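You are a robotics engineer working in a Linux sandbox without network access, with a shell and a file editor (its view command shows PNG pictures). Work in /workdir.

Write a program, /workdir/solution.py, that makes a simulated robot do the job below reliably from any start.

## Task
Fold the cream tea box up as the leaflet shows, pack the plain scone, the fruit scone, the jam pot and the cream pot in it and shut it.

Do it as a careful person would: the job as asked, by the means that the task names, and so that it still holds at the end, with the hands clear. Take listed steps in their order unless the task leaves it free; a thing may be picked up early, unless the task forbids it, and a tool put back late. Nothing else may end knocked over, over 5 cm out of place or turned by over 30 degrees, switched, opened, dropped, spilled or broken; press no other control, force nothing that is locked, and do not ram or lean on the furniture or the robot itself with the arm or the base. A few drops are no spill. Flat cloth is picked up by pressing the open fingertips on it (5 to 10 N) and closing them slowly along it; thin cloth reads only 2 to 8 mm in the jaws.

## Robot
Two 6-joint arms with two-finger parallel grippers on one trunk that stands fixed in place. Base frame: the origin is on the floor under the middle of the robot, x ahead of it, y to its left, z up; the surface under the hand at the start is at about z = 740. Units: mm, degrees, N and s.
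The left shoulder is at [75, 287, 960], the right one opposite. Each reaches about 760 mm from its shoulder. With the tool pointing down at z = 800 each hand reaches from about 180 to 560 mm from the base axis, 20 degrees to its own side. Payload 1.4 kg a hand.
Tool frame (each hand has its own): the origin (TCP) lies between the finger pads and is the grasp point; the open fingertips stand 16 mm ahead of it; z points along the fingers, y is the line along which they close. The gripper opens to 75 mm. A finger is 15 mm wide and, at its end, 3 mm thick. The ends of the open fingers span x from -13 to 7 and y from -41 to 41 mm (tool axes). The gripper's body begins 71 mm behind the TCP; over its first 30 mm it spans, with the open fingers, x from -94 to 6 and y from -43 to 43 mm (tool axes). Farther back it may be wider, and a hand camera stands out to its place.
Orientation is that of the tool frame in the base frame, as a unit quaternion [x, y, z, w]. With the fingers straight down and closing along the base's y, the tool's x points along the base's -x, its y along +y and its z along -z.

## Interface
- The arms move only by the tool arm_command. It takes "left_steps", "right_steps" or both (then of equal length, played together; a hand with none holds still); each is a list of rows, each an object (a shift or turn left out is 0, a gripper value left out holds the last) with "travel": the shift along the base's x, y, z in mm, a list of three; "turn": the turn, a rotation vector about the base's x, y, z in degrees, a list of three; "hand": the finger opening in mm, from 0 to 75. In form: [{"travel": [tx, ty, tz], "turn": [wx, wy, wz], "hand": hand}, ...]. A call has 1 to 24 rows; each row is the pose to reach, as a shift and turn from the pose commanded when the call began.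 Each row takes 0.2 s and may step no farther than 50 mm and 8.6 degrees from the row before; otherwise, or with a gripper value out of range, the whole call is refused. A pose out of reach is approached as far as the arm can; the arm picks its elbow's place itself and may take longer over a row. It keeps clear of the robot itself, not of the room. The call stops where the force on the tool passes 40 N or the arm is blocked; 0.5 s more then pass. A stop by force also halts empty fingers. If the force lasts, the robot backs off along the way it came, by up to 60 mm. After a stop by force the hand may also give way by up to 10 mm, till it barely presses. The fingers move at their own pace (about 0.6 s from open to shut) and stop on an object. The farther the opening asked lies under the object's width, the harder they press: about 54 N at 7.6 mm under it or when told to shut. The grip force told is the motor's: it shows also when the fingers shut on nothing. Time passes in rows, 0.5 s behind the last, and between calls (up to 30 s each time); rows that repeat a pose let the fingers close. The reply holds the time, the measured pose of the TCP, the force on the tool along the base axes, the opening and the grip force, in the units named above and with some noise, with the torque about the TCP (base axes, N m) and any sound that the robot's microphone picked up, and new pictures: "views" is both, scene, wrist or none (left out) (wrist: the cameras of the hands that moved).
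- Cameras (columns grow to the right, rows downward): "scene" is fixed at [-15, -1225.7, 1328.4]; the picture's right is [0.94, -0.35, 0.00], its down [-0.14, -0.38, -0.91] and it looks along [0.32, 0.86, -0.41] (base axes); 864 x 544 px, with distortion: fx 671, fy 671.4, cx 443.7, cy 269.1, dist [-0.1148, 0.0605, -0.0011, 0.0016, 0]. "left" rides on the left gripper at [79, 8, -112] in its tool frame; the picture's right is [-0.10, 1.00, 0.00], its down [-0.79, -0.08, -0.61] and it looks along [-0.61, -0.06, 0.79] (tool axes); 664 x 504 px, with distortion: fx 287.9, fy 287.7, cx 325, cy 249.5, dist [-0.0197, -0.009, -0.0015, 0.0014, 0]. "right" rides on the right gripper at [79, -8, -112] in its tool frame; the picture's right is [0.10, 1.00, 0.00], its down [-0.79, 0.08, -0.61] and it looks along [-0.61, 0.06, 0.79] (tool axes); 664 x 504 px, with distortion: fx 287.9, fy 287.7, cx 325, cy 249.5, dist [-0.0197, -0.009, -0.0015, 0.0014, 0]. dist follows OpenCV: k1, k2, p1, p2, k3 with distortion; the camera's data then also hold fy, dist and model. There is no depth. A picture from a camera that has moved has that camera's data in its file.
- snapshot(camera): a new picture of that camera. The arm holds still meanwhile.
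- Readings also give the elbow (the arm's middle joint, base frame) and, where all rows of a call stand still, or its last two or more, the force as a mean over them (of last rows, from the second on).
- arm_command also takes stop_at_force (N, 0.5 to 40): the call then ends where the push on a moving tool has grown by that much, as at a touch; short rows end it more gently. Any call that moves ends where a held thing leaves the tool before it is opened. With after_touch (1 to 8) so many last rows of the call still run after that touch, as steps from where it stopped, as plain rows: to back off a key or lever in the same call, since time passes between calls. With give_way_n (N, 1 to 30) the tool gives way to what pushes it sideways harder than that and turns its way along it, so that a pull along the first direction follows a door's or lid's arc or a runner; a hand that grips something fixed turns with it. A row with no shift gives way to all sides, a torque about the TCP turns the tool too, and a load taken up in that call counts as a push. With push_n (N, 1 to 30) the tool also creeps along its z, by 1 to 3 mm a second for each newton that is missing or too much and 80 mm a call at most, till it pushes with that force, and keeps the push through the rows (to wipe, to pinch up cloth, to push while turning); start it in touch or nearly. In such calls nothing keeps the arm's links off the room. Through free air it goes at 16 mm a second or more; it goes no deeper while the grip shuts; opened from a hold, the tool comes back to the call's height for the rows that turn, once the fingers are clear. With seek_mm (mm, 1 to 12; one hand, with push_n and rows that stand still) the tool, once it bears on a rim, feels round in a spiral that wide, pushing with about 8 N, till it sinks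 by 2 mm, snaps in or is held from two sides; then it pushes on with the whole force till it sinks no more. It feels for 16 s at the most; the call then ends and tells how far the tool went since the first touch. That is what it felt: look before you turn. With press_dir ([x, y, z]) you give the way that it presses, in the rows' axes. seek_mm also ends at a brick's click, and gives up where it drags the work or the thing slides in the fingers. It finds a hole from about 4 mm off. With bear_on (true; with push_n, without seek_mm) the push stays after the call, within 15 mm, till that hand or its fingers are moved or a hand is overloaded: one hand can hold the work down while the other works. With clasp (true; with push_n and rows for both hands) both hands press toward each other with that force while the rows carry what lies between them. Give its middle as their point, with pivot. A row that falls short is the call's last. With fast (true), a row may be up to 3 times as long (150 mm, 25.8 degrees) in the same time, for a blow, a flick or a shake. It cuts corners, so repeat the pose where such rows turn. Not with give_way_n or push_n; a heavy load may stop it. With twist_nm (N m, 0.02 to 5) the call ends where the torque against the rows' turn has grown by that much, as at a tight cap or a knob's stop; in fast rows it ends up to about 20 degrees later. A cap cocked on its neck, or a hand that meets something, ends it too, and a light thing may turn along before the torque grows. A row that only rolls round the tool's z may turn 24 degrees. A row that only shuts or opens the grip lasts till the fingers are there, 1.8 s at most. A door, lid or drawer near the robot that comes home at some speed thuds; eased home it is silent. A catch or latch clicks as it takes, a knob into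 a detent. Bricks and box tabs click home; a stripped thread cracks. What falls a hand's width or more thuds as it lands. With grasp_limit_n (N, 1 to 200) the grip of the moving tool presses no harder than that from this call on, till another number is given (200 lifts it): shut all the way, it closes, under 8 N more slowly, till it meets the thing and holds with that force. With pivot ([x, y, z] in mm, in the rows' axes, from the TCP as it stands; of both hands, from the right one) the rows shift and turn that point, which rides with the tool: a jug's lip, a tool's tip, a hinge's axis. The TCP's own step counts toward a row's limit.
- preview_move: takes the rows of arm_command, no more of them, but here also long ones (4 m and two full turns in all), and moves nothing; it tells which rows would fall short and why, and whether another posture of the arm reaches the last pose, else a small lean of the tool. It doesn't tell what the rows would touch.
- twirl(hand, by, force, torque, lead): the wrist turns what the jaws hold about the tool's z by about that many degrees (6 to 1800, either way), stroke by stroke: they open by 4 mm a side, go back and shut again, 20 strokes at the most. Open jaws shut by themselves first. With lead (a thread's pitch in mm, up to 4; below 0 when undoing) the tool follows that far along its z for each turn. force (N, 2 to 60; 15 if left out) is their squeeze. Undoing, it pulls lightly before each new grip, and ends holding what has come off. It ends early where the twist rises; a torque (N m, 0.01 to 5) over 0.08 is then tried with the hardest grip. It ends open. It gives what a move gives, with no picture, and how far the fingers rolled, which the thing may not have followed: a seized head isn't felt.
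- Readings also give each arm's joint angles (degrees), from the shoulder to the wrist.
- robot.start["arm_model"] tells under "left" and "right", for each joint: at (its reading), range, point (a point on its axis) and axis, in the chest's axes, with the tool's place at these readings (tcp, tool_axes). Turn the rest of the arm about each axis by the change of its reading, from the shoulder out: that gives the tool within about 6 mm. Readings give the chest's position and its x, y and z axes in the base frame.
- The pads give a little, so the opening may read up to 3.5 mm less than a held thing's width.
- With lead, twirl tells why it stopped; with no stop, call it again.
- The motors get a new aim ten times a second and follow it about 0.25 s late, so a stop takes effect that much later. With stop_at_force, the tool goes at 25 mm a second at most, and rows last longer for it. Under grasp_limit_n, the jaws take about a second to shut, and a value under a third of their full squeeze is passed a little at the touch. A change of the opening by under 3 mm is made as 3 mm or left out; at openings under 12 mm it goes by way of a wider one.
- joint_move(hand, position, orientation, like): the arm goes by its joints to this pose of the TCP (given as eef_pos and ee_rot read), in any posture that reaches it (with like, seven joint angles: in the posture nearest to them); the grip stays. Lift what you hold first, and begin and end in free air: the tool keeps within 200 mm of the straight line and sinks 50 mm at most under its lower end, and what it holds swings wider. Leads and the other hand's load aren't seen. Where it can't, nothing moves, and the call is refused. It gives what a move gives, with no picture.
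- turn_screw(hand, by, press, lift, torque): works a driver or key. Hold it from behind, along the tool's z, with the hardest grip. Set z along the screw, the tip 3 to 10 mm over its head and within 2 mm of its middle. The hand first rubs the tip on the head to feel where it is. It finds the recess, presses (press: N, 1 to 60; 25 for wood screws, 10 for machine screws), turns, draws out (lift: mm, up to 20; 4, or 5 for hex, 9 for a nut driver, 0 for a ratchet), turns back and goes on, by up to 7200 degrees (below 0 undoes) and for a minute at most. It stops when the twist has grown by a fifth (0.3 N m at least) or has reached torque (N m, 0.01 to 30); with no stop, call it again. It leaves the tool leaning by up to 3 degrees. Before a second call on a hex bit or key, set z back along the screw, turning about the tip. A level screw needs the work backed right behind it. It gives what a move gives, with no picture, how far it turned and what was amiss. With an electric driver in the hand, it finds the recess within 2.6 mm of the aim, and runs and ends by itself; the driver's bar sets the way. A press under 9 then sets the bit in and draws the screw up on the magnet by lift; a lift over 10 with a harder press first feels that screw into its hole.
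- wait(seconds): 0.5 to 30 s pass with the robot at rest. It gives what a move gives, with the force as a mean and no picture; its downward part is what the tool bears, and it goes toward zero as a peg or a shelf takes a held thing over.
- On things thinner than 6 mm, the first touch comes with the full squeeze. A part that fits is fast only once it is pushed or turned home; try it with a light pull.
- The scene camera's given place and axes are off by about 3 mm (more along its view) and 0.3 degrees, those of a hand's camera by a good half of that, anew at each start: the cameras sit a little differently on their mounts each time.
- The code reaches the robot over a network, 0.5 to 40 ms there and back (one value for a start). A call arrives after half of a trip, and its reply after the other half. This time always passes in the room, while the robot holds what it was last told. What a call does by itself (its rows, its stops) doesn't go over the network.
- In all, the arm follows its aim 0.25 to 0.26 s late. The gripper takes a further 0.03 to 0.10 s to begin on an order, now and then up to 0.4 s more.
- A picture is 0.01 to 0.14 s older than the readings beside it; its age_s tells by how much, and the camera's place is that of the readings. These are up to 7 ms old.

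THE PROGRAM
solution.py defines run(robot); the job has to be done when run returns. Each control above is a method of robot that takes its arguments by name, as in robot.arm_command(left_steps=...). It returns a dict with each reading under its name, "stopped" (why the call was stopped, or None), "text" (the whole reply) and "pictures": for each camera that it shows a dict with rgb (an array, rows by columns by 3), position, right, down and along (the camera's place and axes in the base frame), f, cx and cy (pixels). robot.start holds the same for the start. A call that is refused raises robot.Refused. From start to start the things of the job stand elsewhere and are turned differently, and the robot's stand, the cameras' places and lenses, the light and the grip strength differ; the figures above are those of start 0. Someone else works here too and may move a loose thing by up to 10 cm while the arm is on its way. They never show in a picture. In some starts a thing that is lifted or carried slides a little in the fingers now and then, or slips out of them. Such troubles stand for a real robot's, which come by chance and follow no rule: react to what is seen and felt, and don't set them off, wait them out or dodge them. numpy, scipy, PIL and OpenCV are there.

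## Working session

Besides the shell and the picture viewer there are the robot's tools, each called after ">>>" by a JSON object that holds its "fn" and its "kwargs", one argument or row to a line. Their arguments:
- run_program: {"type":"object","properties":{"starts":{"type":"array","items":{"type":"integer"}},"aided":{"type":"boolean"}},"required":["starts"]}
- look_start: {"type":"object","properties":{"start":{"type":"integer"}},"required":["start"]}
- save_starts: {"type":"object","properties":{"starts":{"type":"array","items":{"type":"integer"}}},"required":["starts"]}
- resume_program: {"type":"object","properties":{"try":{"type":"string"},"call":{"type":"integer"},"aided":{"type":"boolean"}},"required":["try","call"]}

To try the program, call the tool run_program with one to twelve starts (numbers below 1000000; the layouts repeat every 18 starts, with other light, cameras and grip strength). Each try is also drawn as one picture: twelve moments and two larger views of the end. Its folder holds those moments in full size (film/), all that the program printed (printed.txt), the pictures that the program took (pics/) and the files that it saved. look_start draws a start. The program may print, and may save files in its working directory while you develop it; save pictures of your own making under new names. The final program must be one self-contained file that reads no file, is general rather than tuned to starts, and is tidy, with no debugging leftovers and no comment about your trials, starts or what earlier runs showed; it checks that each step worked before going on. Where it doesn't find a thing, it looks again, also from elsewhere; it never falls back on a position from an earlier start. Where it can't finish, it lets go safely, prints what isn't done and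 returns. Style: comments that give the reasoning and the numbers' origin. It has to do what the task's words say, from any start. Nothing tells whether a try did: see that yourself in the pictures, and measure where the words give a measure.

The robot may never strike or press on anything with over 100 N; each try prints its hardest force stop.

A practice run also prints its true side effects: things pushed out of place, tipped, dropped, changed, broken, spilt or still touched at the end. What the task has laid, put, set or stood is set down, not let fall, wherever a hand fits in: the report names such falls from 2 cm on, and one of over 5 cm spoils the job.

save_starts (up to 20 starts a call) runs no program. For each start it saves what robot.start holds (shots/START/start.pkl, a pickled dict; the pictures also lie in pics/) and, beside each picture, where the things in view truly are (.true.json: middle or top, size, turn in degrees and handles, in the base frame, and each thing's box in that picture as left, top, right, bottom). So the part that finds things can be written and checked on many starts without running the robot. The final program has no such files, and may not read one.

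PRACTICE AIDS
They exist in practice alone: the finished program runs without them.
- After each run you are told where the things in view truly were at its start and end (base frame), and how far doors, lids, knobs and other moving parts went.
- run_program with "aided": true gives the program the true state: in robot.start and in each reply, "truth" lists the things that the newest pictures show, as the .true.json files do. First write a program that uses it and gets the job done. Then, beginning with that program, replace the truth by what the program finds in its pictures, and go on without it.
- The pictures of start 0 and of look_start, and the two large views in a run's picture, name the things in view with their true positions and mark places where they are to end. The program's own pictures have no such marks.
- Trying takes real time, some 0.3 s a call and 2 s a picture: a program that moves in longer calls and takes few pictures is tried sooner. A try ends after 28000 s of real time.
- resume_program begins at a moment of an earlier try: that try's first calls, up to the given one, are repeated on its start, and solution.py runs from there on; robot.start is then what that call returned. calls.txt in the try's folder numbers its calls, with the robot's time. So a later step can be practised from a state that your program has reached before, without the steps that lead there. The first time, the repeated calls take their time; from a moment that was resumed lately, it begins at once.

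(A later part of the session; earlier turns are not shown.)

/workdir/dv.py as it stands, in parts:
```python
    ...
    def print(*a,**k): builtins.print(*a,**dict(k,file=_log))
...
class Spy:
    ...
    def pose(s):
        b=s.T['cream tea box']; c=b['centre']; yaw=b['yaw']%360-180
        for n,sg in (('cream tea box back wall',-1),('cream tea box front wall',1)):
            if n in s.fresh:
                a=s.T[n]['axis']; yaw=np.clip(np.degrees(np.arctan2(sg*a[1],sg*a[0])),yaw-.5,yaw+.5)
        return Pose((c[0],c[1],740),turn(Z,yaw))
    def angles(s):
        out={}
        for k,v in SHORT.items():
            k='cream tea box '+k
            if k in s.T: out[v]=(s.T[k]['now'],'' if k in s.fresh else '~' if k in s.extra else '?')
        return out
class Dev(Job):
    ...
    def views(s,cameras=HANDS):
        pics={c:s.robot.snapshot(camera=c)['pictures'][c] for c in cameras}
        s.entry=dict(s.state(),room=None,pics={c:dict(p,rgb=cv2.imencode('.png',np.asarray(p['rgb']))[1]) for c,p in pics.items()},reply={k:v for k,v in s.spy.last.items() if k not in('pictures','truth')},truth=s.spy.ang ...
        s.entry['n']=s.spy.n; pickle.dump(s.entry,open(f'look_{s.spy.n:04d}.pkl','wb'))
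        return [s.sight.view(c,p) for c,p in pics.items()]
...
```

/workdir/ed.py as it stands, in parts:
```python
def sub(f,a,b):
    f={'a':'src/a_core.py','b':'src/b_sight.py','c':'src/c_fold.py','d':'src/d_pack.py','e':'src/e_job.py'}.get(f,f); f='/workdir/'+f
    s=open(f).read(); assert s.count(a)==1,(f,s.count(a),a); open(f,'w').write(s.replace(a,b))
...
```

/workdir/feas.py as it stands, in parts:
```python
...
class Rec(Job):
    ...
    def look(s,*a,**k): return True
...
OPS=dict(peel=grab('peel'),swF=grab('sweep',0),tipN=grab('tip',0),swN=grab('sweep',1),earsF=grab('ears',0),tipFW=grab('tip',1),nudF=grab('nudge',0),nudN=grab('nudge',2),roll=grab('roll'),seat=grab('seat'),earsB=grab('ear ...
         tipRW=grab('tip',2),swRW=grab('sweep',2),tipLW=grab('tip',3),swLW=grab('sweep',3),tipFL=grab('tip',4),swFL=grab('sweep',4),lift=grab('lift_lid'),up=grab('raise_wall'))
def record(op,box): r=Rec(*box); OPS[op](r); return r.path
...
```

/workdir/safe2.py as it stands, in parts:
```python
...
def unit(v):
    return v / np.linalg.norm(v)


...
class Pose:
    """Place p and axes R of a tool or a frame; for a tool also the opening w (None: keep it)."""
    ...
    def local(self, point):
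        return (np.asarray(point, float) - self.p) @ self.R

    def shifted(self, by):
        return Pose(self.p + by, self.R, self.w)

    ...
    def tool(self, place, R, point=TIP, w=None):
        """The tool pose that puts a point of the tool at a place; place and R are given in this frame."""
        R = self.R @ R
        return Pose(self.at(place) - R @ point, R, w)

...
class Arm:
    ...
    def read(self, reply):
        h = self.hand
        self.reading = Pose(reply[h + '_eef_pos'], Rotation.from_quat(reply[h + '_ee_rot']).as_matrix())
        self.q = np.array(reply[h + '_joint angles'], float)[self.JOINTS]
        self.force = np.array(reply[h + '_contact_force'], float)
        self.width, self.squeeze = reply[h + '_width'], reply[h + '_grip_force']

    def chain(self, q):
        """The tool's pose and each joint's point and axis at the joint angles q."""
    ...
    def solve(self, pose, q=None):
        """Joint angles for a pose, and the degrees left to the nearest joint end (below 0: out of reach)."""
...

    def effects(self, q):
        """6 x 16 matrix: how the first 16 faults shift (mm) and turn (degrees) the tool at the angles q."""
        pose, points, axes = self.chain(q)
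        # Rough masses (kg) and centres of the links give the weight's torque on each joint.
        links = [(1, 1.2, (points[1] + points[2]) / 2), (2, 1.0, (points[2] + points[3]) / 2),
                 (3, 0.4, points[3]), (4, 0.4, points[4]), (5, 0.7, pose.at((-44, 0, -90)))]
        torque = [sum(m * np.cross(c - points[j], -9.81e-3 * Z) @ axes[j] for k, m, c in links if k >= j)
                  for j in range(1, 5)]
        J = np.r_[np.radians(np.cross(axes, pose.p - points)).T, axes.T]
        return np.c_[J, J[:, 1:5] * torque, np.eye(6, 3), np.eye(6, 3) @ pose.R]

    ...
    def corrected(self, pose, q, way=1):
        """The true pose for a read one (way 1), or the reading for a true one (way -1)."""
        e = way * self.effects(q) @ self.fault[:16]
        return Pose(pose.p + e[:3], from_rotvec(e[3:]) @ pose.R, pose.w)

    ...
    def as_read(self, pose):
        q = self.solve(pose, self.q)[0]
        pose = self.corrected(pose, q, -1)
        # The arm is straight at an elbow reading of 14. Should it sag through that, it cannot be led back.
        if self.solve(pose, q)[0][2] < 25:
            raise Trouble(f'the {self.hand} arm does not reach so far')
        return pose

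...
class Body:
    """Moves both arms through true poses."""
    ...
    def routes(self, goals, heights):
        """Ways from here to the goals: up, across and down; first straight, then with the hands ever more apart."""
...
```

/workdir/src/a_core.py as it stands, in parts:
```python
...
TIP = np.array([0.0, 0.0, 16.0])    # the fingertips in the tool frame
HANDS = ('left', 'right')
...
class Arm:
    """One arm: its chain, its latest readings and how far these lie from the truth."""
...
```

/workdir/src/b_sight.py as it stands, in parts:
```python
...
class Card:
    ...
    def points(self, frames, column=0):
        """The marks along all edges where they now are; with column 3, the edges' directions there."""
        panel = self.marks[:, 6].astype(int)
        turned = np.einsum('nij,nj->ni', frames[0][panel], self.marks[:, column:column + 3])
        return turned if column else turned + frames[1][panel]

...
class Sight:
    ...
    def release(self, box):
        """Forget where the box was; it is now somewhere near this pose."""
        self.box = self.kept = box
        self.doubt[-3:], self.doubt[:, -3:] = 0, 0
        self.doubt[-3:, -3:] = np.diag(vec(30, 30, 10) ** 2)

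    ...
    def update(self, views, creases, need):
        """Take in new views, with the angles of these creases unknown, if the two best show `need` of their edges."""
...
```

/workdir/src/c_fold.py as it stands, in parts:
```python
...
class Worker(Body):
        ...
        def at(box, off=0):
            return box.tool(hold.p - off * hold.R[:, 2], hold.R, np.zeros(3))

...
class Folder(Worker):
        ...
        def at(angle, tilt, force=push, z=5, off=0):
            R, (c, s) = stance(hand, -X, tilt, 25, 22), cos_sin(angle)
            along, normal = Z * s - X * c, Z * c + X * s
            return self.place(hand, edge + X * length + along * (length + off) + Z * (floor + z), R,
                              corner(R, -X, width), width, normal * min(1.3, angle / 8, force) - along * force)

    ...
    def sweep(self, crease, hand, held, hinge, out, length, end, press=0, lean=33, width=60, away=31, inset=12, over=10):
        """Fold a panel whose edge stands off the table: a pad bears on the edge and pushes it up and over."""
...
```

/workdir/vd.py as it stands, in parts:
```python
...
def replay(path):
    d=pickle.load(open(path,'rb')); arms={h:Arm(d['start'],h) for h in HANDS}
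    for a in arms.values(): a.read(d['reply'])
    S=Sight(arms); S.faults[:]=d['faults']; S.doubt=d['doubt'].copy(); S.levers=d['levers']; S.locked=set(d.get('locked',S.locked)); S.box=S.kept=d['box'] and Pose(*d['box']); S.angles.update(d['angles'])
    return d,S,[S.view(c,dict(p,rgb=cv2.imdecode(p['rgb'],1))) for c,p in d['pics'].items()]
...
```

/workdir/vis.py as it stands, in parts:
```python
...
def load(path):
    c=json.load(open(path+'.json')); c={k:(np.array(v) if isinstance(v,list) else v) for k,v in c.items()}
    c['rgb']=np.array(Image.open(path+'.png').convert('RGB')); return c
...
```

```bash
cd /workdir && sed -n 45,60p runs/094_start156/calls.txt | cut -c1-500; cat mock.py; cat feas.py; cat oracle.py | head -80; cat rm.py
```

```text
45 69.1 s arm_command
46 69.2 s preview_move
47 73.5 s arm_command
48 73.5 s snapshot
49 73.5 s snapshot
50 75.7 s arm_command
51 76.8 s arm_command
52 78.5 s arm_command
53 78.5 s preview_move
54 80.1 s arm_command
55 80.1 s snapshot
56 80.1 s snapshot
57 82.2 s arm_command
58 83.3 s arm_command
59 85.1 s arm_command
60 85.1 s preview_move
# kinematics-only stand-in for the robot: python3 mock.py [x y yaw]
import sys,pickle,json,runpy,numpy as np
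sys.path.insert(0,'/workdir')
from scipy.spatial.transform import Rotation as Rot
import coll
from kin import J
class Refused(Exception): pass
class Mock:
    Refused=Refused
    def __init__(s,box,start=0):
        s.start=pickle.load(open(f'/workdir/shots/{start}/start.pkl','rb')); s.t=0; s.box=box; s.actual={}
        s.P={h:(np.array(s.start[h+'_eef_pos']),Rot.from_quat(s.start[h+'_ee_rot']).as_matrix()) for h in coll.K}; s.w={h:75 for h in coll.K}; s.start['truth']=s.truth(); s.worst=[99,99,99]
    def truth(s): return [dict(name='cream tea box',centre=[s.box[0],s.box[1],741],yaw=s.box[2]+180,tilt=0)]
    def play(s,kw,real):
        H=[h for h in s.P if h+'_steps' in kw]; n=len(kw[H[0]+'_steps']); assert 1<=n<=24 and all(len(kw[h+'_steps'])==n for h in H)
        last=dict(s.P); worst=[99,99,99]; bad=''
        for i in range(n):
            g=dict(last)
            for h in H:
                r=kw[h+'_steps'][i]; g[h]=(s.P[h][0]+r.get('travel',0),Rot.from_rotvec(r.get('turn',[0,0,0]),degrees=True).as_matrix()@s.P[h][1])
                if real and 'hand' in r: s.w[h]=r['hand']; assert 0<=r['hand']<=75
                coll.W[h]=r.get('hand',s.w[h] if i==0 else coll.W[h])
            rv={h:Rot.from_matrix(g[h][1]@last[h][1].T).as_rotvec() for h in g}
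            d=max(np.linalg.norm(g[h][0]-last[h][0]) for h in g); a=np.degrees(max(np.linalg.norm(v) for v in rv.values()))
            if real and (d>50 or a>8.6): raise Refused('step')
            m=int(max(d/25,a/12))+1
            for j in range(1,m+1):
                p={h:(last[h][0]+(g[h][0]-last[h][0])*j/m,Rot.from_rotvec(rv[h]*j/m).as_matrix()@last[h][1]) for h in g}
                v=[coll.apart(p['left'],p['right']),min(coll.trunk(h,*p[h]) for h in H)+5,min(coll.margin(h,*p[h]) for h in H)]
                worst=np.minimum(worst,v)
                if not bad and min(v)<0: bad=f"row {i+1} apart/trunk/margin {np.round(v)} at "+' '.join(f'{h}{p[h][0].round()}' for h in p)
            last=g
        if real: s.P=last; s.t+=n*.2+.5; s.worst=np.minimum(s.worst,worst)
        return bad
    def reply(s,text=''):
        r=dict(stopped=None,text=text,clock=s.t,truth=s.truth(),pictures={})
        for h,(p,R) in s.P.items():
            F=[0,0,max(0,(740-(p+16*R[:,2])[2])*1.6)]
            if s.actual.get(h): a,F=s.actual[h]; p,R=a.p,a.R
            q=np.zeros(7); q[J]=coll.K[h].ik(p,R)[0]
            r.update({h+'_eef_pos':p,h+'_ee_rot':Rot.from_matrix(R).as_quat(),h+'_joint angles':q,h+'_width':s.w[h],h+'_torque':[0,0,0],h+'_contact_force':F,h+'_grip_force':0})
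        return r
    def arm_command(s,**kw): b=s.play(kw,True); return s.reply(b and 'MOCK '+b)
    def preview_move(s,**kw): b=s.play(kw,False); return dict(text=b and 'would fall short '+b,stopped=None)
    def wait(s,seconds): s.t+=seconds; return s.reply()
    def snapshot(s,camera): return s.reply()
if __name__=='__main__':
    m=Mock([float(x) for x in sys.argv[1:4]] or (443,8,-3.4)); runpy.run_path('solution.py')['run'](m); print('worst',np.round(m.worst),'time',m.t)
# clearances of each op over box poses, kinematics only: python3 feas.py op,op "x,y,yaw ..."   (also the recorder for the preview oracle)
import sys,pickle,glob
if 'Job' not in globals():
    for _f in sorted(glob.glob('/workdir/src/*.py')): exec(compile(open(_f).read(),_f,'exec'))
class Fake:
    start=pickle.load(open('/workdir/shots/0/start.pkl','rb')); Refused=Trouble
class Rec(Job):
    def __init__(s,x,y,yaw):
        Job.__init__(s,Fake()); s.sight.release(Pose((x,y,740),turn(Z,yaw))); s.path=[]; s.w=dict(left=75,right=75)
        for h,a in s.arms.items(): a.fault[:]=0; a.command=a.reading=Pose((330,330*SIGN[h],900),DOWN)
    def place(s,hand,spot,R,point=TIP,width=None,force=None):
        p=Job.place(s,hand,spot,R,point,width,force)
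        if force is not None: p.nominal=(s.box.tool(spot,R,point,width),s.box.R@force)
        return p
    def move(s,goals,**k):
        goals={h:g if isinstance(g,list) else [g] for h,g in goals.items()}
        for i in range(max(map(len,goals.values()))):
            for h,g in goals.items():
                p=g[min(i,len(g)-1)]; a=s.arms[h]; a.command=p; a.reading,F=getattr(p,'nominal',(p,0*Z)); a.force=-F+3*Z*(F[2]<-5)
                if p.w is not None: s.w[h]=p.w
                if not hasattr(p,'nominal'): a.force=Z*max(0,(740-p.at(TIP)[2])*1.6)
            s.path.append({h:(a.command if h in goals else a.reading).opened(s.w[h]) for h,a in s.arms.items()})
    def span(s,h,p): return 0
    def travel(s,goals,**k): s.move({h:g[0] if isinstance(g,list) else g for h,g in goals.items()})
    def look(s,*a,**k): return True
    def lay(s,*a,**k): pass
    def wait(s,seconds): pass
    def grip(s,hand,width,limit=200): s.w[hand]=max(width,3); s.clicks=2; return width
    def work(s,what,done,act,*c,tries=4):
        for i in range(tries):
            if not done(): s.angles.update(act(i) or {})
def grab(name,*key):
    "the op as the job calls it"
    def f(r):
        out=[]; g=getattr(Job,name)
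        for n in('peel','sweep','tip','ears','nudge','roll','seat','lift_lid','raise_wall'): setattr(r,n,(lambda n:lambda *a,**k:(out.append((a,k)) if n==name else None,setattr(r,'clicks',2*(n in('roll','seat') or r.clicks>0)))[0])(n))
        r.inspect=lambda *a:None
        r.fold_sides(); r.angles['far side']=r.angles['near side']=80; r.fold_front(); r.fold_back_ears(); r.fold_wings(); r.fold_flap(); r.angles['back wall']=0; r.fold_back()
        r.clicks=0; r.angles.update({'back wall':20,'lid':0}); a,k=out[key[0] if key else 0]; g(r,*a,**k)
    return f
OPS=dict(peel=grab('peel'),swF=grab('sweep',0),tipN=grab('tip',0),swN=grab('sweep',1),earsF=grab('ears',0),tipFW=grab('tip',1),nudF=grab('nudge',0),nudN=grab('nudge',2),roll=grab('roll'),seat=grab('seat'),earsB=grab('ears',1),
         tipRW=grab('tip',2),swRW=grab('sweep',2),tipLW=grab('tip',3),swLW=grab('sweep',3),tipFL=grab('tip',4),swFL=grab('sweep',4),lift=grab('lift_lid'),up=grab('raise_wall'))
def record(op,box): r=Rec(*box); OPS[op](r); return r.path
def margins(path):
    import coll
    arms=Rec(0,0,0).arms; ap=tr=99; el=(999,''); jm=(99,''); q={h:None for h in HANDS}
    for i,g in enumerate(path):
        for h in HANDS:
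            coll.W[h]=g[h].w; q[h],m=arms[h].solve(g[h],q[h]); R=arms[h].range
            mm=np.minimum(q[h]-R[:,0],R[:,1]-q[h]); mm[2]=99; j=mm.argmin(); jm=min(jm,(mm[j],f'{h[0]}{j+1}@{i}')); el=min(el,(q[h][2] if m>0 else m,f'{h[0]}{i}'))
            if m<0: q[h]=None
            if g[h].p[0]<330: tr=min(tr,coll.trunk(h,g[h].p,g[h].R))
        ap=min(ap,coll.apart((g['left'].p,g['left'].R),(g['right'].p,g['right'].R)))
    return f'{ap:3.0f}/{tr:2.0f}/{el[0]:.0f}{el[1] if el[0]<35 else ""}{f"/{jm[0]:.0f}"+jm[1] if jm[0]<8 else ""}'.ljust(17)
if __name__=='__main__':
    boxes=[tuple(map(float,b.split(','))) for b in sys.argv[2].split()]; print('      ',*[str(tuple(map(int,b))).replace(' ','').ljust(17) for b in boxes])
    for op in (OPS if sys.argv[1]=='all' else sys.argv[1].split(',')): print(op.ljust(6),*[margins(record(op,b)) for b in boxes])
# asks the robot's preview about recorded paths; exec'd from solution.py with OPSEL, BOXES
exec(open('/workdir/dv.py').read(),globals()); exec(open('/workdir/feas.py').read().split("if __name__")[0],globals())
def oracle(robot,ops,boxes):
    b=Body(robot)
    for a in b.arms.values(): a.fault=np.zeros(22)
    b.move({h:Pose((350,230*SIGN[h],950),turn(Z,-40*SIGN[h])@DOWN) for h in HANDS},step=40,twist=8)
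    print('      ',*[str(x).replace(' ','').ljust(15) for x in boxes])
    for op in ops or OPS:
        out=[]
        for box in boxes:
            path=record(op,box); res=''
            for k in range(0,len(path),22):
                part=[{h:p.shifted(50*Z) for h,p in path[0].items()}]+path[k:k+23]
                t=robot.preview_move(**{h+'_steps':b.rows(h,[g[h] for g in part]) for h in HANDS})['text']
                for h,rows,why,mm in re.findall(r'(\w+) hand would fall short: row ([\d, ]+) \(row \d+: ([^;]*); short by ([\d.]+)',t):
                    rows=[int(r)+k-2 for r in rows.split(',') if int(r)>(2 if k else 1)]
                    why='arm' if 'other arm' in why else 'j'+why[6] if why.startswith('joint') else 'pos' if 'posture' in why else why[-5:]
                    if rows: res+=f'{h[0]}{rows[0]}-{rows[-1]}{why}{float(mm):.0f}'
            out.append((res or '.').ljust(15))
        print(op.ljust(6),*out)

def probe(robot,op,box,row):
    b=Body(robot)
    for a in b.arms.values(): a.fault=np.zeros(22); a.read(robot.wait(seconds=.5)); a.command=a.reading
    g=record(op,box)[row]; print(op,box,row,*[f'{h}{p.p} q{b.arms[h].solve(p)[0]}' for h,p in g.items()])
    def ok(g):
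        part=[{h:p.shifted(30*Z+SIGN[h]*60*Y) for h,p in g.items()},g]
        t=robot.preview_move(**{h+'_steps':b.rows(h,[k[h] for k in part]) for h in HANDS})['text']
        m=re.search(r'(\w+) hand would fall short: row ([\d, ]+) \(row \d+: ([^;]*); short by ([\d.]+)',t)
        return '.' if not m else f'{m[1][0]}{m[2]}{m[3][-3:]}{float(m[4]):.0f}'
    print('  base',ok(g))
    for h in HANDS: print('  ',h,*[f'{n}{d:+d}:'+ok({**g,h:g[h].shifted(d*v)}) for n,v in zip('xyz',(X,Y,Z)) for d in(-25,25)])
# room maps of runs: python3 rm.py 092_start161:192 ...
exec(open('/workdir/vd.py').read())
ims=[];lab=[]
for a in sys.argv[1:]:
    r,n=(a.split(':')+['12'])[:2]; d=pickle.load(open(f'runs/{r}/ck_{int(n):04d}.pkl','rb')); f=d['room']['free']; G=Pose(*d['gauge'])
    im=np.stack([np.clip(128-4*f,0,255)*(f<0)+60*(f>=0),np.clip(f*2,0,160),np.clip(f*2,0,160)],-1).astype(np.uint8)
    im=cv2.resize(im,None,fx=2,fy=2,interpolation=cv2.INTER_NEAREST); px=lambda p:(int((p[1]+630)/1.5),int((p[0]-150)/1.5))
    c=Card(); 
    for p in c.points(c.frames(Pose(*d['box']),d['angles'])): cv2.circle(im,px(p),0,(255,255,255),-1)
    for k,t in d['T'].items():
        if not k.startswith('cream tea') and 'size' in t:
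            R=turn(Z,t['yaw']); s=np.array(t['size'])/2
            cv2.polylines(im,[np.array([px(G.at(t['centre']+R@(s*(i,j,0)))) for i,j in((1,1),(1,-1),(-1,-1),(-1,1))])],True,(255,255,0))
    ims.append(im); lab.append(a)
montage(ims,2,640,labels=lab)
```

View /workdir/runs/094_start156/film.png

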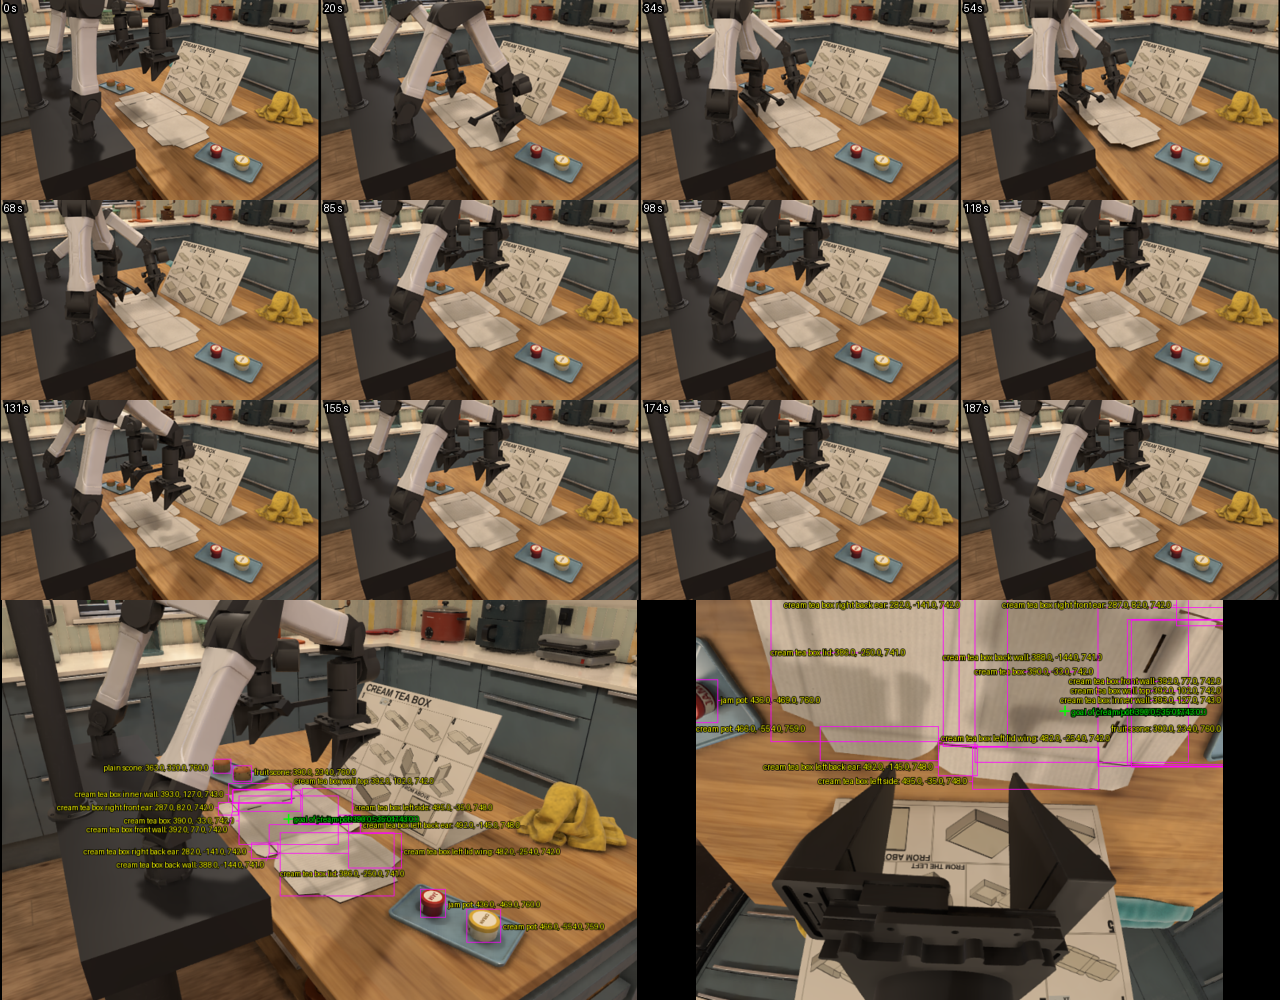

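```bash
cd /workdir && time python3 feas.py all "386,42,0 400,-35,0 385,-35,0 370,-35,0 400,100,0 370,100,0 420,40,0"; python3 - <<'E'
import pickle,glob
for f in sorted(glob.glob('/workdir/src/*.py')): exec(compile(open(f).read(),f,'exec'))
import numpy as np
np.set_printoptions(suppress=True,precision=1,linewidth=200)
d=pickle.load(open('/workdir/runs/094_start156/ck_0049.pkl','rb'))
a=Arm(d['start'],'left'); print(a.points,a.axes,a.home,a.range,a.tool.p)
for r in sorted(glob.glob('/workdir/runs/094*')):
    d=pickle.load(open(sorted(glob.glob(r+'/ck_*.pkl'))[2],'rb')); out=[]
    for h,sl in (('left',slice(0,22)),('right',slice(22,44))):
        a=Arm(d['start'],h); a.fault=d['faults'][sl]; m=Pose((390,40,765),DOWN); out.append(a.as_read(m).p-m.p)
    G=Pose(*d['gauge']); print(r[-3:],*out,'gauge',G.at((390,40,740))-(390,40,740),'edge',d['room']['edge'])
E
```

```text
       (386,42,0)        (400,-35,0)       (385,-35,0)       (370,-35,0)       (400,100,0)       (370,100,0)       (420,40,0)       
[[  60.1  299.9  919. ]
 [  76.5  288.5  959.9]
 [ 159.7  230.5 1203.7]
 [ 366.6   86.6 1193. ]
 [ 398.7   64.2 1118.8]
 [ 366.2   87.  1083.7]] [[ 0.   0.  -1. ]
 [ 0.6  0.8  0. ]
 [ 0.6  0.8  0. ]
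 [ 0.6  0.8  0. ]
 [ 0.8 -0.6 -0. ]
 [ 0.  -0.   1. ]] [34.8 22.6 83.6 74.1 90.2 34.7] [[-148.  173.]
 [ -88.  118.]
 [   2.  175.]
 [ -88.   88.]
 [   2.  178.]
 [-118.  118.]] [321.8  87.9 952.8]
153 [ 1.2 14.3 -0.2] [-3.4 11.6  2.9] gauge [ 1.1 -6.2  0. ] edge 252
156 [-14.9   7.2  -1.5] [-14.2 -16.3   0.3] gauge [14.8  4.4  0. ] edge 222
159 [0.9 1.8 0. ] [-1.6  0.3  2.3] gauge [-1.  -0.1  0. ] edge 204
161 [0.1 1.  0.6] [-1.5 -0.2  1.6] gauge [-0.5  2.3  0. ] edge 207
162 [ 2.1 13.6 -0.4] [-1.9 13.   2.1] gauge [-1.1 -5.3  0. ] edge 252
163 [-2.8  5.1 -0.8] [-3.9  0.7  3.6] gauge [ 3.4 -1.5  0. ] edge 258
166 [-7.3  3.1 -0.4] [ -6.5 -11.4   1.6] gauge [9.1 2.7 0. ] edge 312
169 [ 9.  -9.8  0.3] [8.1 1.  3.6] gauge [-9.7  1.8  0. ] edge 0
170 [ 2.9 14.9  1. ] [-2.1 21.5  3.1] gauge [-4.2 -4.3  0. ] edge 303
172 [ 0.6 -7.5  0.7] [ 3.2 -5.6 -1.1] gauge [-3.3  6.3  0. ] edge 252
175 [-3.2  4.  -0.7] [-3.4 -5.1  2.8] gauge [2.7 0.4 0. ] edge 255
176 [ 9.9 -3.9  1.4] [ 6.1 10.6  4. ] gauge [-12.6   0.4   0. ] edge 192Traceback (most recent call last):
  File "/workdir/feas.py", line 57, in <module>
    for op in (OPS if sys.argv[1]=='all' else sys.argv[1].split(',')): print(op.ljust(6),*[margins(record(op,b)) for b in boxes])
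                                                                                                   ~~~~~~^^^^^^
  File "/workdir/feas.py", line 43, in record
    def record(op,box): r=Rec(*box); OPS[op](r); return r.path
                                     ~~~~~~~^^^
  File "/workdir/feas.py", line 39, in f
    r.clicks=0; r.angles.update({'back wall':20,'lid':0}); a,k=out[key[0] if key else 0]; g(r,*a,**k)
                                                                                          ~^^^^^^^^^^
  File "/workdir/src/c_fold.py", line 263, in peel
    self.approach({'left': self.over('left', held), hand: at(0, 9, 0, 30, 6)})
    ~~~~~~~~~~~~~^^^^^^^^^^^^^^^^^^^^^^^^^^^^^^^^^^^^^^^^^^^^^^^^^^^^^^^^^^^^^
  File "/workdir/src/c_fold.py", line 119, in approach
    self.unsure = not self.look(self.views()) and not self.unsure
                                ~~~~~~~~~~^^
  File "/workdir/src/c_fold.py", line 51, in views
    return [self.sight.view(c, self.robot.snapshot(camera=c)['pictures'][c]) for c in cameras]
                               ^^^^^^^^^^^^^^^^^^^
AttributeError: 'Fake' object has no attribute 'snapshot'

real	0m0.902s
user	0m0.638s
sys	0m0.168s
```

```bash
cd /workdir && python3 - <<'E'
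s=open('feas.py').read()
s=s.replace("    def look(s,*a,**k): return True\n","    def look(s,*a,**k): return True\n    def views(s,*a): return []\n")
open('feas.py','w').write(s)
E
time python3 feas.py all "386,42,0 392,-35,0 380,-35,0 368,-35,0 400,100,0 370,100,0 420,40,0"
```

```text
       (386,42,0)        (392,-35,0)       (380,-35,0)       (368,-35,0)       (400,100,0)       (370,100,0)       (420,40,0)       
peel    55/27/81          62/33/70          62/21/75          63/ 9/79          52/41/78          55/11/89          53/61/67        
swF      1/99/80           1/99/67           1/99/73           1/99/77           1/99/77           1/99/89           1/99/65        
tipN    15/69/87          18/74/75          17/62/79          17/51/83          14/83/86          15/55/96          15/99/74        
swN      3/79/112          3/85/101          3/73/105          3/61/108          3/99/111          3/63/117          3/99/103       
earsF   10/52/63           9/55/52           9/46/59           9/36/65          11/68/56          11/38/72          10/82/40        
tipFW   22/79/80          22/85/99          22/73/102         22/61/104         22/93/52          22/63/61          22/99/72        
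nudF    24/99/76          24/99/63          24/99/68          24/99/74          24/99/74          24/99/86          24/99/60        
nudN    26/70/101         26/76/110         26/64/113         26/52/116         26/84/86          26/54/94          26/99/92        
roll     1/99/92           1/99/75           1/99/79           1/99/83           1/99/87           1/99/95           1/99/80        
seat    99/99/97          99/99/78          99/99/81          99/99/85          99/99/102         99/99/109         99/99/86        
earsB    7/51/53           8/57/60           8/47/66           8/36/72           7/64/-3r0         6/38/49           7/80/-1r0/7r4@7
tipRW   99/77/86          99/91/71          99/80/75          99/68/80          99/87/86          99/58/96          99/99/73        
swRW    -4/99/74          -2/99/38          -2/99/46          -2/96/51          -5/99/84          -6/98/93          -4/99/60        
tipLW   99/79/75          99/85/58          99/73/64          99/61/69          99/93/75          99/63/86          99/99/59        
swLW     1/99/91          -0/99/65          -0/99/68          -1/99/71           1/99/100          1/99/107          1/99/81        
tipFL   99/79/77          99/85/43          99/73/48/7r6@10   99/61/52/7r6@10   99/93/89          99/63/95          99/99/68        
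swFL    25/99/84          25/99/55          25/99/60          25/99/64          25/99/93          25/99/101         25/99/73        
lift    49/87/106         49/93/95          49/81/99          49/69/102         49/99/91          49/71/97          49/99/99        
up      33/99/81          33/99/70/6r4@0    33/99/74          33/99/79          33/99/65          33/99/76          33/99/69        
real	0m24.821s
user	0m24.752s
sys	0m0.057s
```

```bash
cd /workdir && python3 - <<'E'
s=open('feas.py').read()
s=s.replace("out.append((a,k)) if n==name","out.append((a,k,dict(r.angles))) if n==name").replace("r.clicks=0; r.angles.update({'back wall':20,'lid':0}); a,k=out[key[0] if key else 0]; g(r,*a,**k)","r.clicks=0; a,k,ang=out[key[0] if key else 0]; r.angles.update(ang); g(r,*a,**k)")
open('feas.py','w').write(s)
E
time python3 feas.py swF,swN,swRW,swLW,swFL,roll,up "386,42,0 392,-35,0 380,-35,0 368,-35,0 400,100,0 370,100,0 400,40,0"
```

```text
       (386,42,0)        (392,-35,0)       (380,-35,0)       (368,-35,0)       (400,100,0)       (370,100,0)       (400,40,0)       
swF      1/99/64           1/99/48           1/99/56           1/99/62           1/99/61           1/99/75           1/99/56        
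swN      3/38/112          3/44/101          3/32/105          3/20/108          3/52/111          3/22/117          3/52/109       
swRW    -7/52/74          -3/58/38/6r6@6    -3/46/46/5r6@6    -3/34/51/3r6@6    -9/66/84          -9/36/93          -6/66/68        
swLW     0/99/69          -1/99/60          -2/99/66          -2/99/71           1/99/62           1/99/76           0/99/62        
swFL    25/99/84          25/99/55          25/99/60          25/99/64          25/99/93          25/99/101         25/99/79        
roll     1/99/92           1/99/75           1/99/79           1/99/83           1/99/87           1/99/95           1/99/87        
up      33/99/81          33/99/70/6r4@0    33/99/74          33/99/79          33/99/65          33/99/76          33/99/77        
real	0m10.151s
user	0m10.110s
sys	0m0.066s
```

```bash
cd /workdir && cat vd.py | head -60; python3 - <<'E'
exec(open('/workdir/vd.py').read())
d,S,views=replay('runs/094_start156/look_0049.pkl')
ck=pickle.load(open('runs/094_start156/ck_0049.pkl','rb'))
class F:
    start=dict(ck['start']); Refused=Trouble
    def preview_move(s,**k): print('preview'); return dict(text='')
j=Job(F()); j.sight.faults[:]=ck['faults']; j.sight.release(Pose(*ck['box'])); j.angles.update(ck['angles'])
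for h,a in j.arms.items(): a.read(d['reply']); a.command=Pose(*ck['cmd'][h])
j.lay=lambda *a,**k:None
def app(goals,**k):
    for way in j.routes(goals,{}):
        for h in way:
            a=j.arms[h]
            for p in way[h]:
                q,m=a.solve(p,a.q); p2=a.corrected(p,q,-1); q2,m2=a.solve(p2,q); print(h,p.p,q,round(m),p2.p,q2,round(m2))
        break
    raise SystemExit
j.approach=app
j.sweep('far side','left',(0,-55),(84,60),X,43,146,4.5)
E
```

```text
# offline helpers for the vision code
import sys,pickle,json,time,glob,os
for f in ('a_core','b_sight'): exec(compile(open(f'/workdir/src/{f}.py').read(),f'/workdir/src/{f}.py','exec'))
from PIL import Image
np.set_printoptions(suppress=True,linewidth=220,precision=2)
def start(n): return pickle.load(open(f'/workdir/shots/{n}/start.pkl','rb'))
def things(n): return {t['name']:t for c in('scene','left','right') for t in json.load(open(f'/workdir/shots/{n}/pics/000_{c}.true.json'))['things']}
def overlay(S,v,K=2,radius=2,crop=True):
    im=cv2.resize(np.clip(v.rgb,0,255).astype(np.uint8),None,fx=K,fy=K,interpolation=cv2.INTER_CUBIC)
    m=cv2.resize(np.isnan(v.white).astype(np.uint8),None,fx=K,fy=K,interpolation=cv2.INTER_NEAREST)>0; im[m]=im[m]*0.7+(0,0,50)
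    _,_,uv,out,_=S.card.edges(S.card.frames(S.box,S.angles),v)
    if not len(uv): return im
    off,cl=v.steps(uv,out,radius)
    for q,o,c in zip(uv,off,cl): cv2.circle(im,tuple(((q+.5)*K*16-8).astype(int)),20,(0,0,255) if c!=c else (0,200,0) if c>.3 and abs(o)<1.2 else (255,0,0),-1,cv2.LINE_AA,4)
    if crop:
        a=np.maximum(uv.min(0)-25,0).astype(int)*K; b=(uv.max(0)+25).astype(int)*K; im=im[a[1]:b[1],a[0]:b[0]]
    return im
def montage(ims,cols,w,path='/tmp/s.png',labels=None):
    ims=[cv2.resize(i,None,fx=min(w/i.shape[1],w*.76/i.shape[0]),fy=min(w/i.shape[1],w*.76/i.shape[0]),interpolation=cv2.INTER_AREA) for i in ims]
    rows=[]
    for r in range(0,len(ims),cols):
        h=max(i.shape[0] for i in ims[r:r+cols]); row=np.zeros((h,w*cols,3),np.uint8)
        for k,i in enumerate(ims[r:r+cols]):
            row[:i.shape[0],k*w:k*w+i.shape[1]]=i
            if labels: cv2.putText(row,str(labels[r+k]),(k*w+3,14),0,.5,(0,255,255),1)
        rows.append(row)
    Image.fromarray(np.vstack(rows)).save(path)
SHORT={'right side':'RS','left side':'LS','right front ear':'RFE','left front ear':'LFE','right back ear':'RBE','left back ear':'LBE','front wall':'FW','wall top':'WT','inner wall':'IW','back wall':'BW','lid':'LID','lid flap':'FL','right lid wing':'RW','left lid wing':'LW'}
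MINE={v:k.replace('right','near').replace('left','far').replace('lid ','') for k,v in SHORT.items()}
def replay(path):
    d=pickle.load(open(path,'rb')); arms={h:Arm(d['start'],h) for h in HANDS}
    for a in arms.values(): a.read(d['reply'])
    S=Sight(arms); S.faults[:]=d['faults']; S.doubt=d['doubt'].copy(); S.levers=d['levers']; S.locked=set(d.get('locked',S.locked)); S.box=S.kept=d['box'] and Pose(*d['box']); S.angles.update(d['angles'])
    return d,S,[S.view(c,dict(p,rgb=cv2.imdecode(p['rgb'],1))) for c,p in d['pics'].items()]
def cmp(d,S): return ' '.join(f'{k}={S.angles[MINE[k]]:.0f}/{t:.0f}{q}' for k,(t,q) in d['truth'].items() if abs(t-S.angles[MINE[k]])>3)Traceback (most recent call last):
  File "<stdin>", line 7, in <module>
NameError: name 'Job' is not defined
```

```bash
cd /workdir && sed -i "s/for f in ('a_core','b_sight')/for f in ('a_core','b_sight','c_fold','d_pack','e_job')/" vd.py && cat > /tmp/t1.py <<'E'
exec(open('/workdir/vd.py').read())
d,S,views=replay('runs/094_start156/look_0049.pkl')
ck=pickle.load(open('runs/094_start156/ck_0049.pkl','rb'))
class F:
    start=dict(ck['start']); Refused=Trouble
    def preview_move(s,**k): print('preview'); return dict(text='')
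j=Job(F()); j.sight.faults[:]=ck['faults']; j.sight.release(Pose(*ck['box'])); j.angles.update(ck['angles'])
for h,a in j.arms.items(): a.read(d['reply']); a.command=Pose(*ck['cmd'][h])
j.lay=lambda *a,**k:None
print(ck['faults'][:22],ck['faults'][22:44])
def app(goals,**k):
    for way in j.routes(goals,{}):
        for h in way:
            a=j.arms[h]
            for p in way[h]:
                q,m=a.solve(p,a.q); p2=a.corrected(p,q,-1); q2,m2=a.solve(p2,q); print(h,p.p,q,round(m),p2.p,q2,round(m2))
        break
    raise SystemExit
j.approach=app
j.sweep('far side','left',(0,-55),(84,60),X,43,146,4.5)
E
python3 /tmp/t1.py
```

```text
[-0.13 -0.66 -0.12 -4.53  0.81 -0.06  0.01  0.15  1.    0.53 -1.4   0.14  2.74 -0.69 -0.63 -0.11  1.12 -1.43  1.61  0.1  -0.   -0.09] [-0.34 -0.51 -0.16 -4.87 -0.52  4.8   0.01  0.13  1.28  0.6  -0.01  0.44  0.66  0.23  0.83 -0.61 -1.38  0.18  1.08 -0.16  0.01 -0.07]
right [ 438.14 -150.56  874.86] [19.65 42.51 70.2  67.26 90.4  19.73] 21 [ 421.38 -160.65  876.26] [19.91 42.8  70.3  71.37 91.1  14.87] 17
right [ 421.83 -119.5   848.29] [ 23.96  31.51  94.    41.89  78.99 -18.48] 46 [ 410.06 -128.43  845.24] [ 24.23  32.11  93.6   45.87  79.61 -23.33] 42
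right [405.51 -88.45 821.71] [ 25.39  28.98 106.46  29.69  62.48 -60.09] 58 [395.26 -94.04 816.84] [ 25.74  29.68 105.89  33.71  63.02 -64.85] 53
right [405.51 -88.45 787.02] [ 25.39  33.32 108.88  22.92  62.48 -60.09] 58 [394.96 -94.19 781.84] [ 25.74  34.04 108.32  26.97  63.02 -64.85] 53
left [369.2   88.89 876.49] [30.85 33.73 84.4  61.76 89.96 30.77] 26 [354.61  94.74 875.74] [30.87 34.52 84.2  65.46 89.15 30.7 ] 23
left [442.32  59.46 848.85] [ 27.92  43.89  73.69  51.64  74.83 -13.57] 36 [428.61  64.08 845.  ] [ 27.89  44.85  73.12  55.28  73.93 -13.7 ] 33
left [515.45  30.02 821.21] [ 24.1   72.48  27.52  74.38  56.09 -62.07] 14 [500.84  33.52 817.32] [ 24.11  74.44  24.81  79.32  55.12 -62.19] 9
left [515.45  30.02 795.53] [ 24.1   72.21  33.9   68.26  56.09 -62.07] 20 [500.92  33.49 791.65] [ 24.11  74.    31.52  73.05  55.12 -62.19] 15
```

```bash
cd /workdir && cat ed.py && python3 - <<'E'
exec(open('/workdir/vd.py').read())
st=start(0)
for h in HANDS:
    a=Arm(st,h); print(a.points,a.axes,a.tool.local(a.points))
    for q in ([24.1,72.48,27.52,74.38,56.09,-62.07],[30,33,84,61,90,30],[10,60,45,30,120,0]):
        q=np.array(q); p,pts,ax=a.chain(q)
        # wrist: nearest point of axis 6 to axis 5
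        w=pts[5]+ax[5]*((pts[4]-pts[5])@ax[5]); print(q,'wrist',p.local(w),'j4-w',np.linalg.norm(pts[3]-w),'d',np.linalg.norm(pts[3]-pts[1]),pts[1]-pts[0],np.linalg.norm(pts[2]-pts[1]),np.linalg.norm(pts[3]-pts[2]))
E
```

```text
def sub(f,a,b):
    f={'a':'src/a_core.py','b':'src/b_sight.py','c':'src/c_fold.py','d':'src/d_pack.py','e':'src/e_job.py'}.get(f,f); f='/workdir/'+f
    s=open(f).read(); assert s.count(a)==1,(f,s.count(a),a); open(f,'w').write(s.replace(a,b))
def cut(f,a,z,b):
    "replace from a up to (not including) z"
    f={'a':'src/a_core.py','b':'src/b_sight.py','c':'src/c_fold.py','d':'src/d_pack.py','e':'src/e_job.py'}.get(f,f); f='/workdir/'+f
    s=open(f).read(); assert s.count(a)==1,(f,s.count(a),a); i=s.index(a); j=s.index(z,i+1) if z else len(s); open(f,'w').write(s[:i]+b+s[j:])
[[  60.1  300.1  919.2]
 [  75.1  286.9  960.1]
 [ 114.5  252.4 1218.9]
 [ 302.7   87.6 1251.3]
 [ 332.4   61.6 1177.2]
 [ 302.8   87.7 1142. ]] [[ 0.    0.   -1.  ]
 [ 0.66  0.75  0.  ]
 [ 0.66  0.75  0.  ]
 [ 0.66  0.75  0.  ]
 [ 0.75 -0.66 -0.  ]
 [-0.   -0.    1.  ]] [[ 199.68  211.07   91.91]
 [ 184.58  198.02   51.  ]
 [ 144.66  164.29 -207.82]
 [ -44.09    0.13 -240.33]
 [ -73.74  -25.96 -166.25]
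 [ -44.01   -0.04 -131.03]]
[ 24.1   72.48  27.52  74.38  56.09 -62.07] wrist [ -44.01   -0.04 -166.25] j4-w 74.0995416401623 d 512.5755217973943 [18.22 -8.2  40.9 ] 264.04554531368257 252.2459910484209
[30 33 84 61 90 30] wrist [ -44.01   -0.04 -166.25] j4-w 74.08252663025812 d 422.3534262960198 [ 17.28 -10.03  40.9 ] 264.04554531368274 252.24599104842082
[ 10  60  45  30 120   0] wrist [ -44.01   -0.04 -166.25] j4-w 74.06663229338336 d 497.23375184190326 [19.67 -3.52 40.9 ] 264.04554531368274 252.24599104842082
[[  60.1 -299.9  919.2]
 [  77.7 -290.3  960.1]
 [ 125.5 -264.4 1218.4]
 [ 344.4 -145.6 1258.9]
 [ 379.4 -126.7 1185. ]
 [ 344.7 -145.3 1149.6]] [[ 0.    0.    1.  ]
 [-0.48  0.88  0.  ]
 [-0.48  0.88  0.  ]
 [-0.48  0.88  0.  ]
 [-0.88 -0.48 -0.  ]
 [ 0.    0.01 -1.  ]] [[ 241.21 -155.34   98.07]
 [ 223.52 -145.56   57.26]
 [ 175.22 -118.42 -200.82]
 [ -43.93    0.26 -240.32]
 [ -78.83   18.73 -166.26]
 [ -44.04    0.   -131.02]]
[ 24.1   72.48  27.52  74.38  56.09 -62.07] wrist [ -44.04    0.   -166.26] j4-w 74.01817570571029 d 512.5647690678225 [18.28  8.22 40.9 ] 263.95935293146937 252.33093349805543
[30 33 84 61 90 30] wrist [ -44.04    0.   -166.26] j4-w 74.05909451462729 d 422.30546330443235 [17.34 10.06 40.9 ] 263.9593529314695 252.3309334980553
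[ 10  60  45  30 120   0] wrist [ -44.04    0.   -166.26] j4-w 74.09560926228649 d 497.21101370081493 [19.74  3.52 40.9 ] 263.9593529314695 252.33093349805532
```

```bash
cd /workdir && cp -r src src_094 && python3 - <<'E'
exec(open('/workdir/ed.py').read())
sub('a','''    def effects(self, q):''','''    def stretch(self, pose):
        """The distance from shoulder to wrist at a pose, by the arm's model: 516 mm when the elbow is straight."""
        # The last two axes meet at this point of the tool, 74 mm from the wrist's first axis in the arm's plane.
        cross = pose.at((-44, 0, -166)) - self.points[0]
        out = unit(cross * (1, 1, 0))
        wrist = cross - 74 * unit(out * (out @ pose.R[:, 2]) + Z * pose.R[2, 2])
        return np.linalg.norm(wrist - 20 * out - 41 * Z)

    def effects(self, q):''')
E
cat > /tmp/t2.py <<'E'
exec(open('/workdir/feas.py').read().split("if __name__")[0])
arms=Rec(0,0,0).arms
boxes=[(386,42,0),(392,-35,0),(375,-35,0),(400,100,0),(370,100,0),(362,112,0),(410,40,0),(430,20,0)]
print('      ',*[str(b).replace(' ','').ljust(13) for b in boxes])
for op in OPS:
    out=[]
    for b in boxes:
        path=record(op,b); m=[]
        for h in HANDS:
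            ps=[g[h] for g in path if g[h].p[2]<899]
            if ps: m.append(max(arms[h].stretch(p.shifted(Z*max(0,Body.SAFE-p.at(TIP)[2]))) if i==0 else arms[h].stretch(p) for i,p in enumerate(ps)))
            else: m.append(0)
        out.append(f'{m[0]:.0f}/{m[1]:.0f}'.ljust(13))
    print(op.ljust(6),*out)
E
python3 /tmp/t2.py
```

```text
       (386,42,0)    (392,-35,0)   (375,-35,0)   (400,100,0)   (370,100,0)   (362,112,0)   (410,40,0)    (430,20,0)   
peel   430/364       456/330       441/319       438/388       409/372       399/376       453/378       474/387      
swF    472/371       498/344       482/329       478/414       448/391       440/393       495/390       519/398      
tipN   415/299       445/261       430/247       418/347       389/329       380/333       438/315       462/319      
swN    336/296       373/263       358/248       336/343       308/322       299/326       359/314       384/320      
earsF  469/373       488/346       472/330       482/417       452/394       444/396       493/392       515/401      
tipFW  328/433       353/379       338/369       337/487       309/473       301/480       351/445       373/442      
nudF   442/373       470/346       455/330       447/417       418/394       409/396       466/392       489/401      
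nudN   246/373       289/346       276/330       243/417       214/394       204/396       268/392       294/401      
roll   402/371       443/344       430/329       395/414       367/391       363/393       424/390       449/398      
seat   387/0         437/0         425/0         372/0         346/0         334/0         408/0         434/0        
earsB  338/487       375/476       361/459       337/521       309/494       299/492       360/509       385/522      
tipRW  417/232       454/244       439/229       418/255       389/229       380/226       441/254       466/273      
swRW   447/397       505/413       494/397       424/412       399/382       386/375       467/421       495/442      
tipLW  445/409       478/419       464/403       444/429       416/400       406/395       468/433       492/452      
swLW   405/463       466/479       456/463       376/477       354/447       340/440       423/487       451/508      
tipFL  380/326       439/355       430/340       353/333       334/304       322/296       396/349       422/372      
swFL   424/348       483/367       472/351       398/365       374/336       361/331       442/371       470/392      
lift   349/357       391/319       377/307       343/403       315/386       305/390       371/372       396/375      
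up     349/408       391/455       377/442       343/393       315/365       305/352       371/430       396/457      
```

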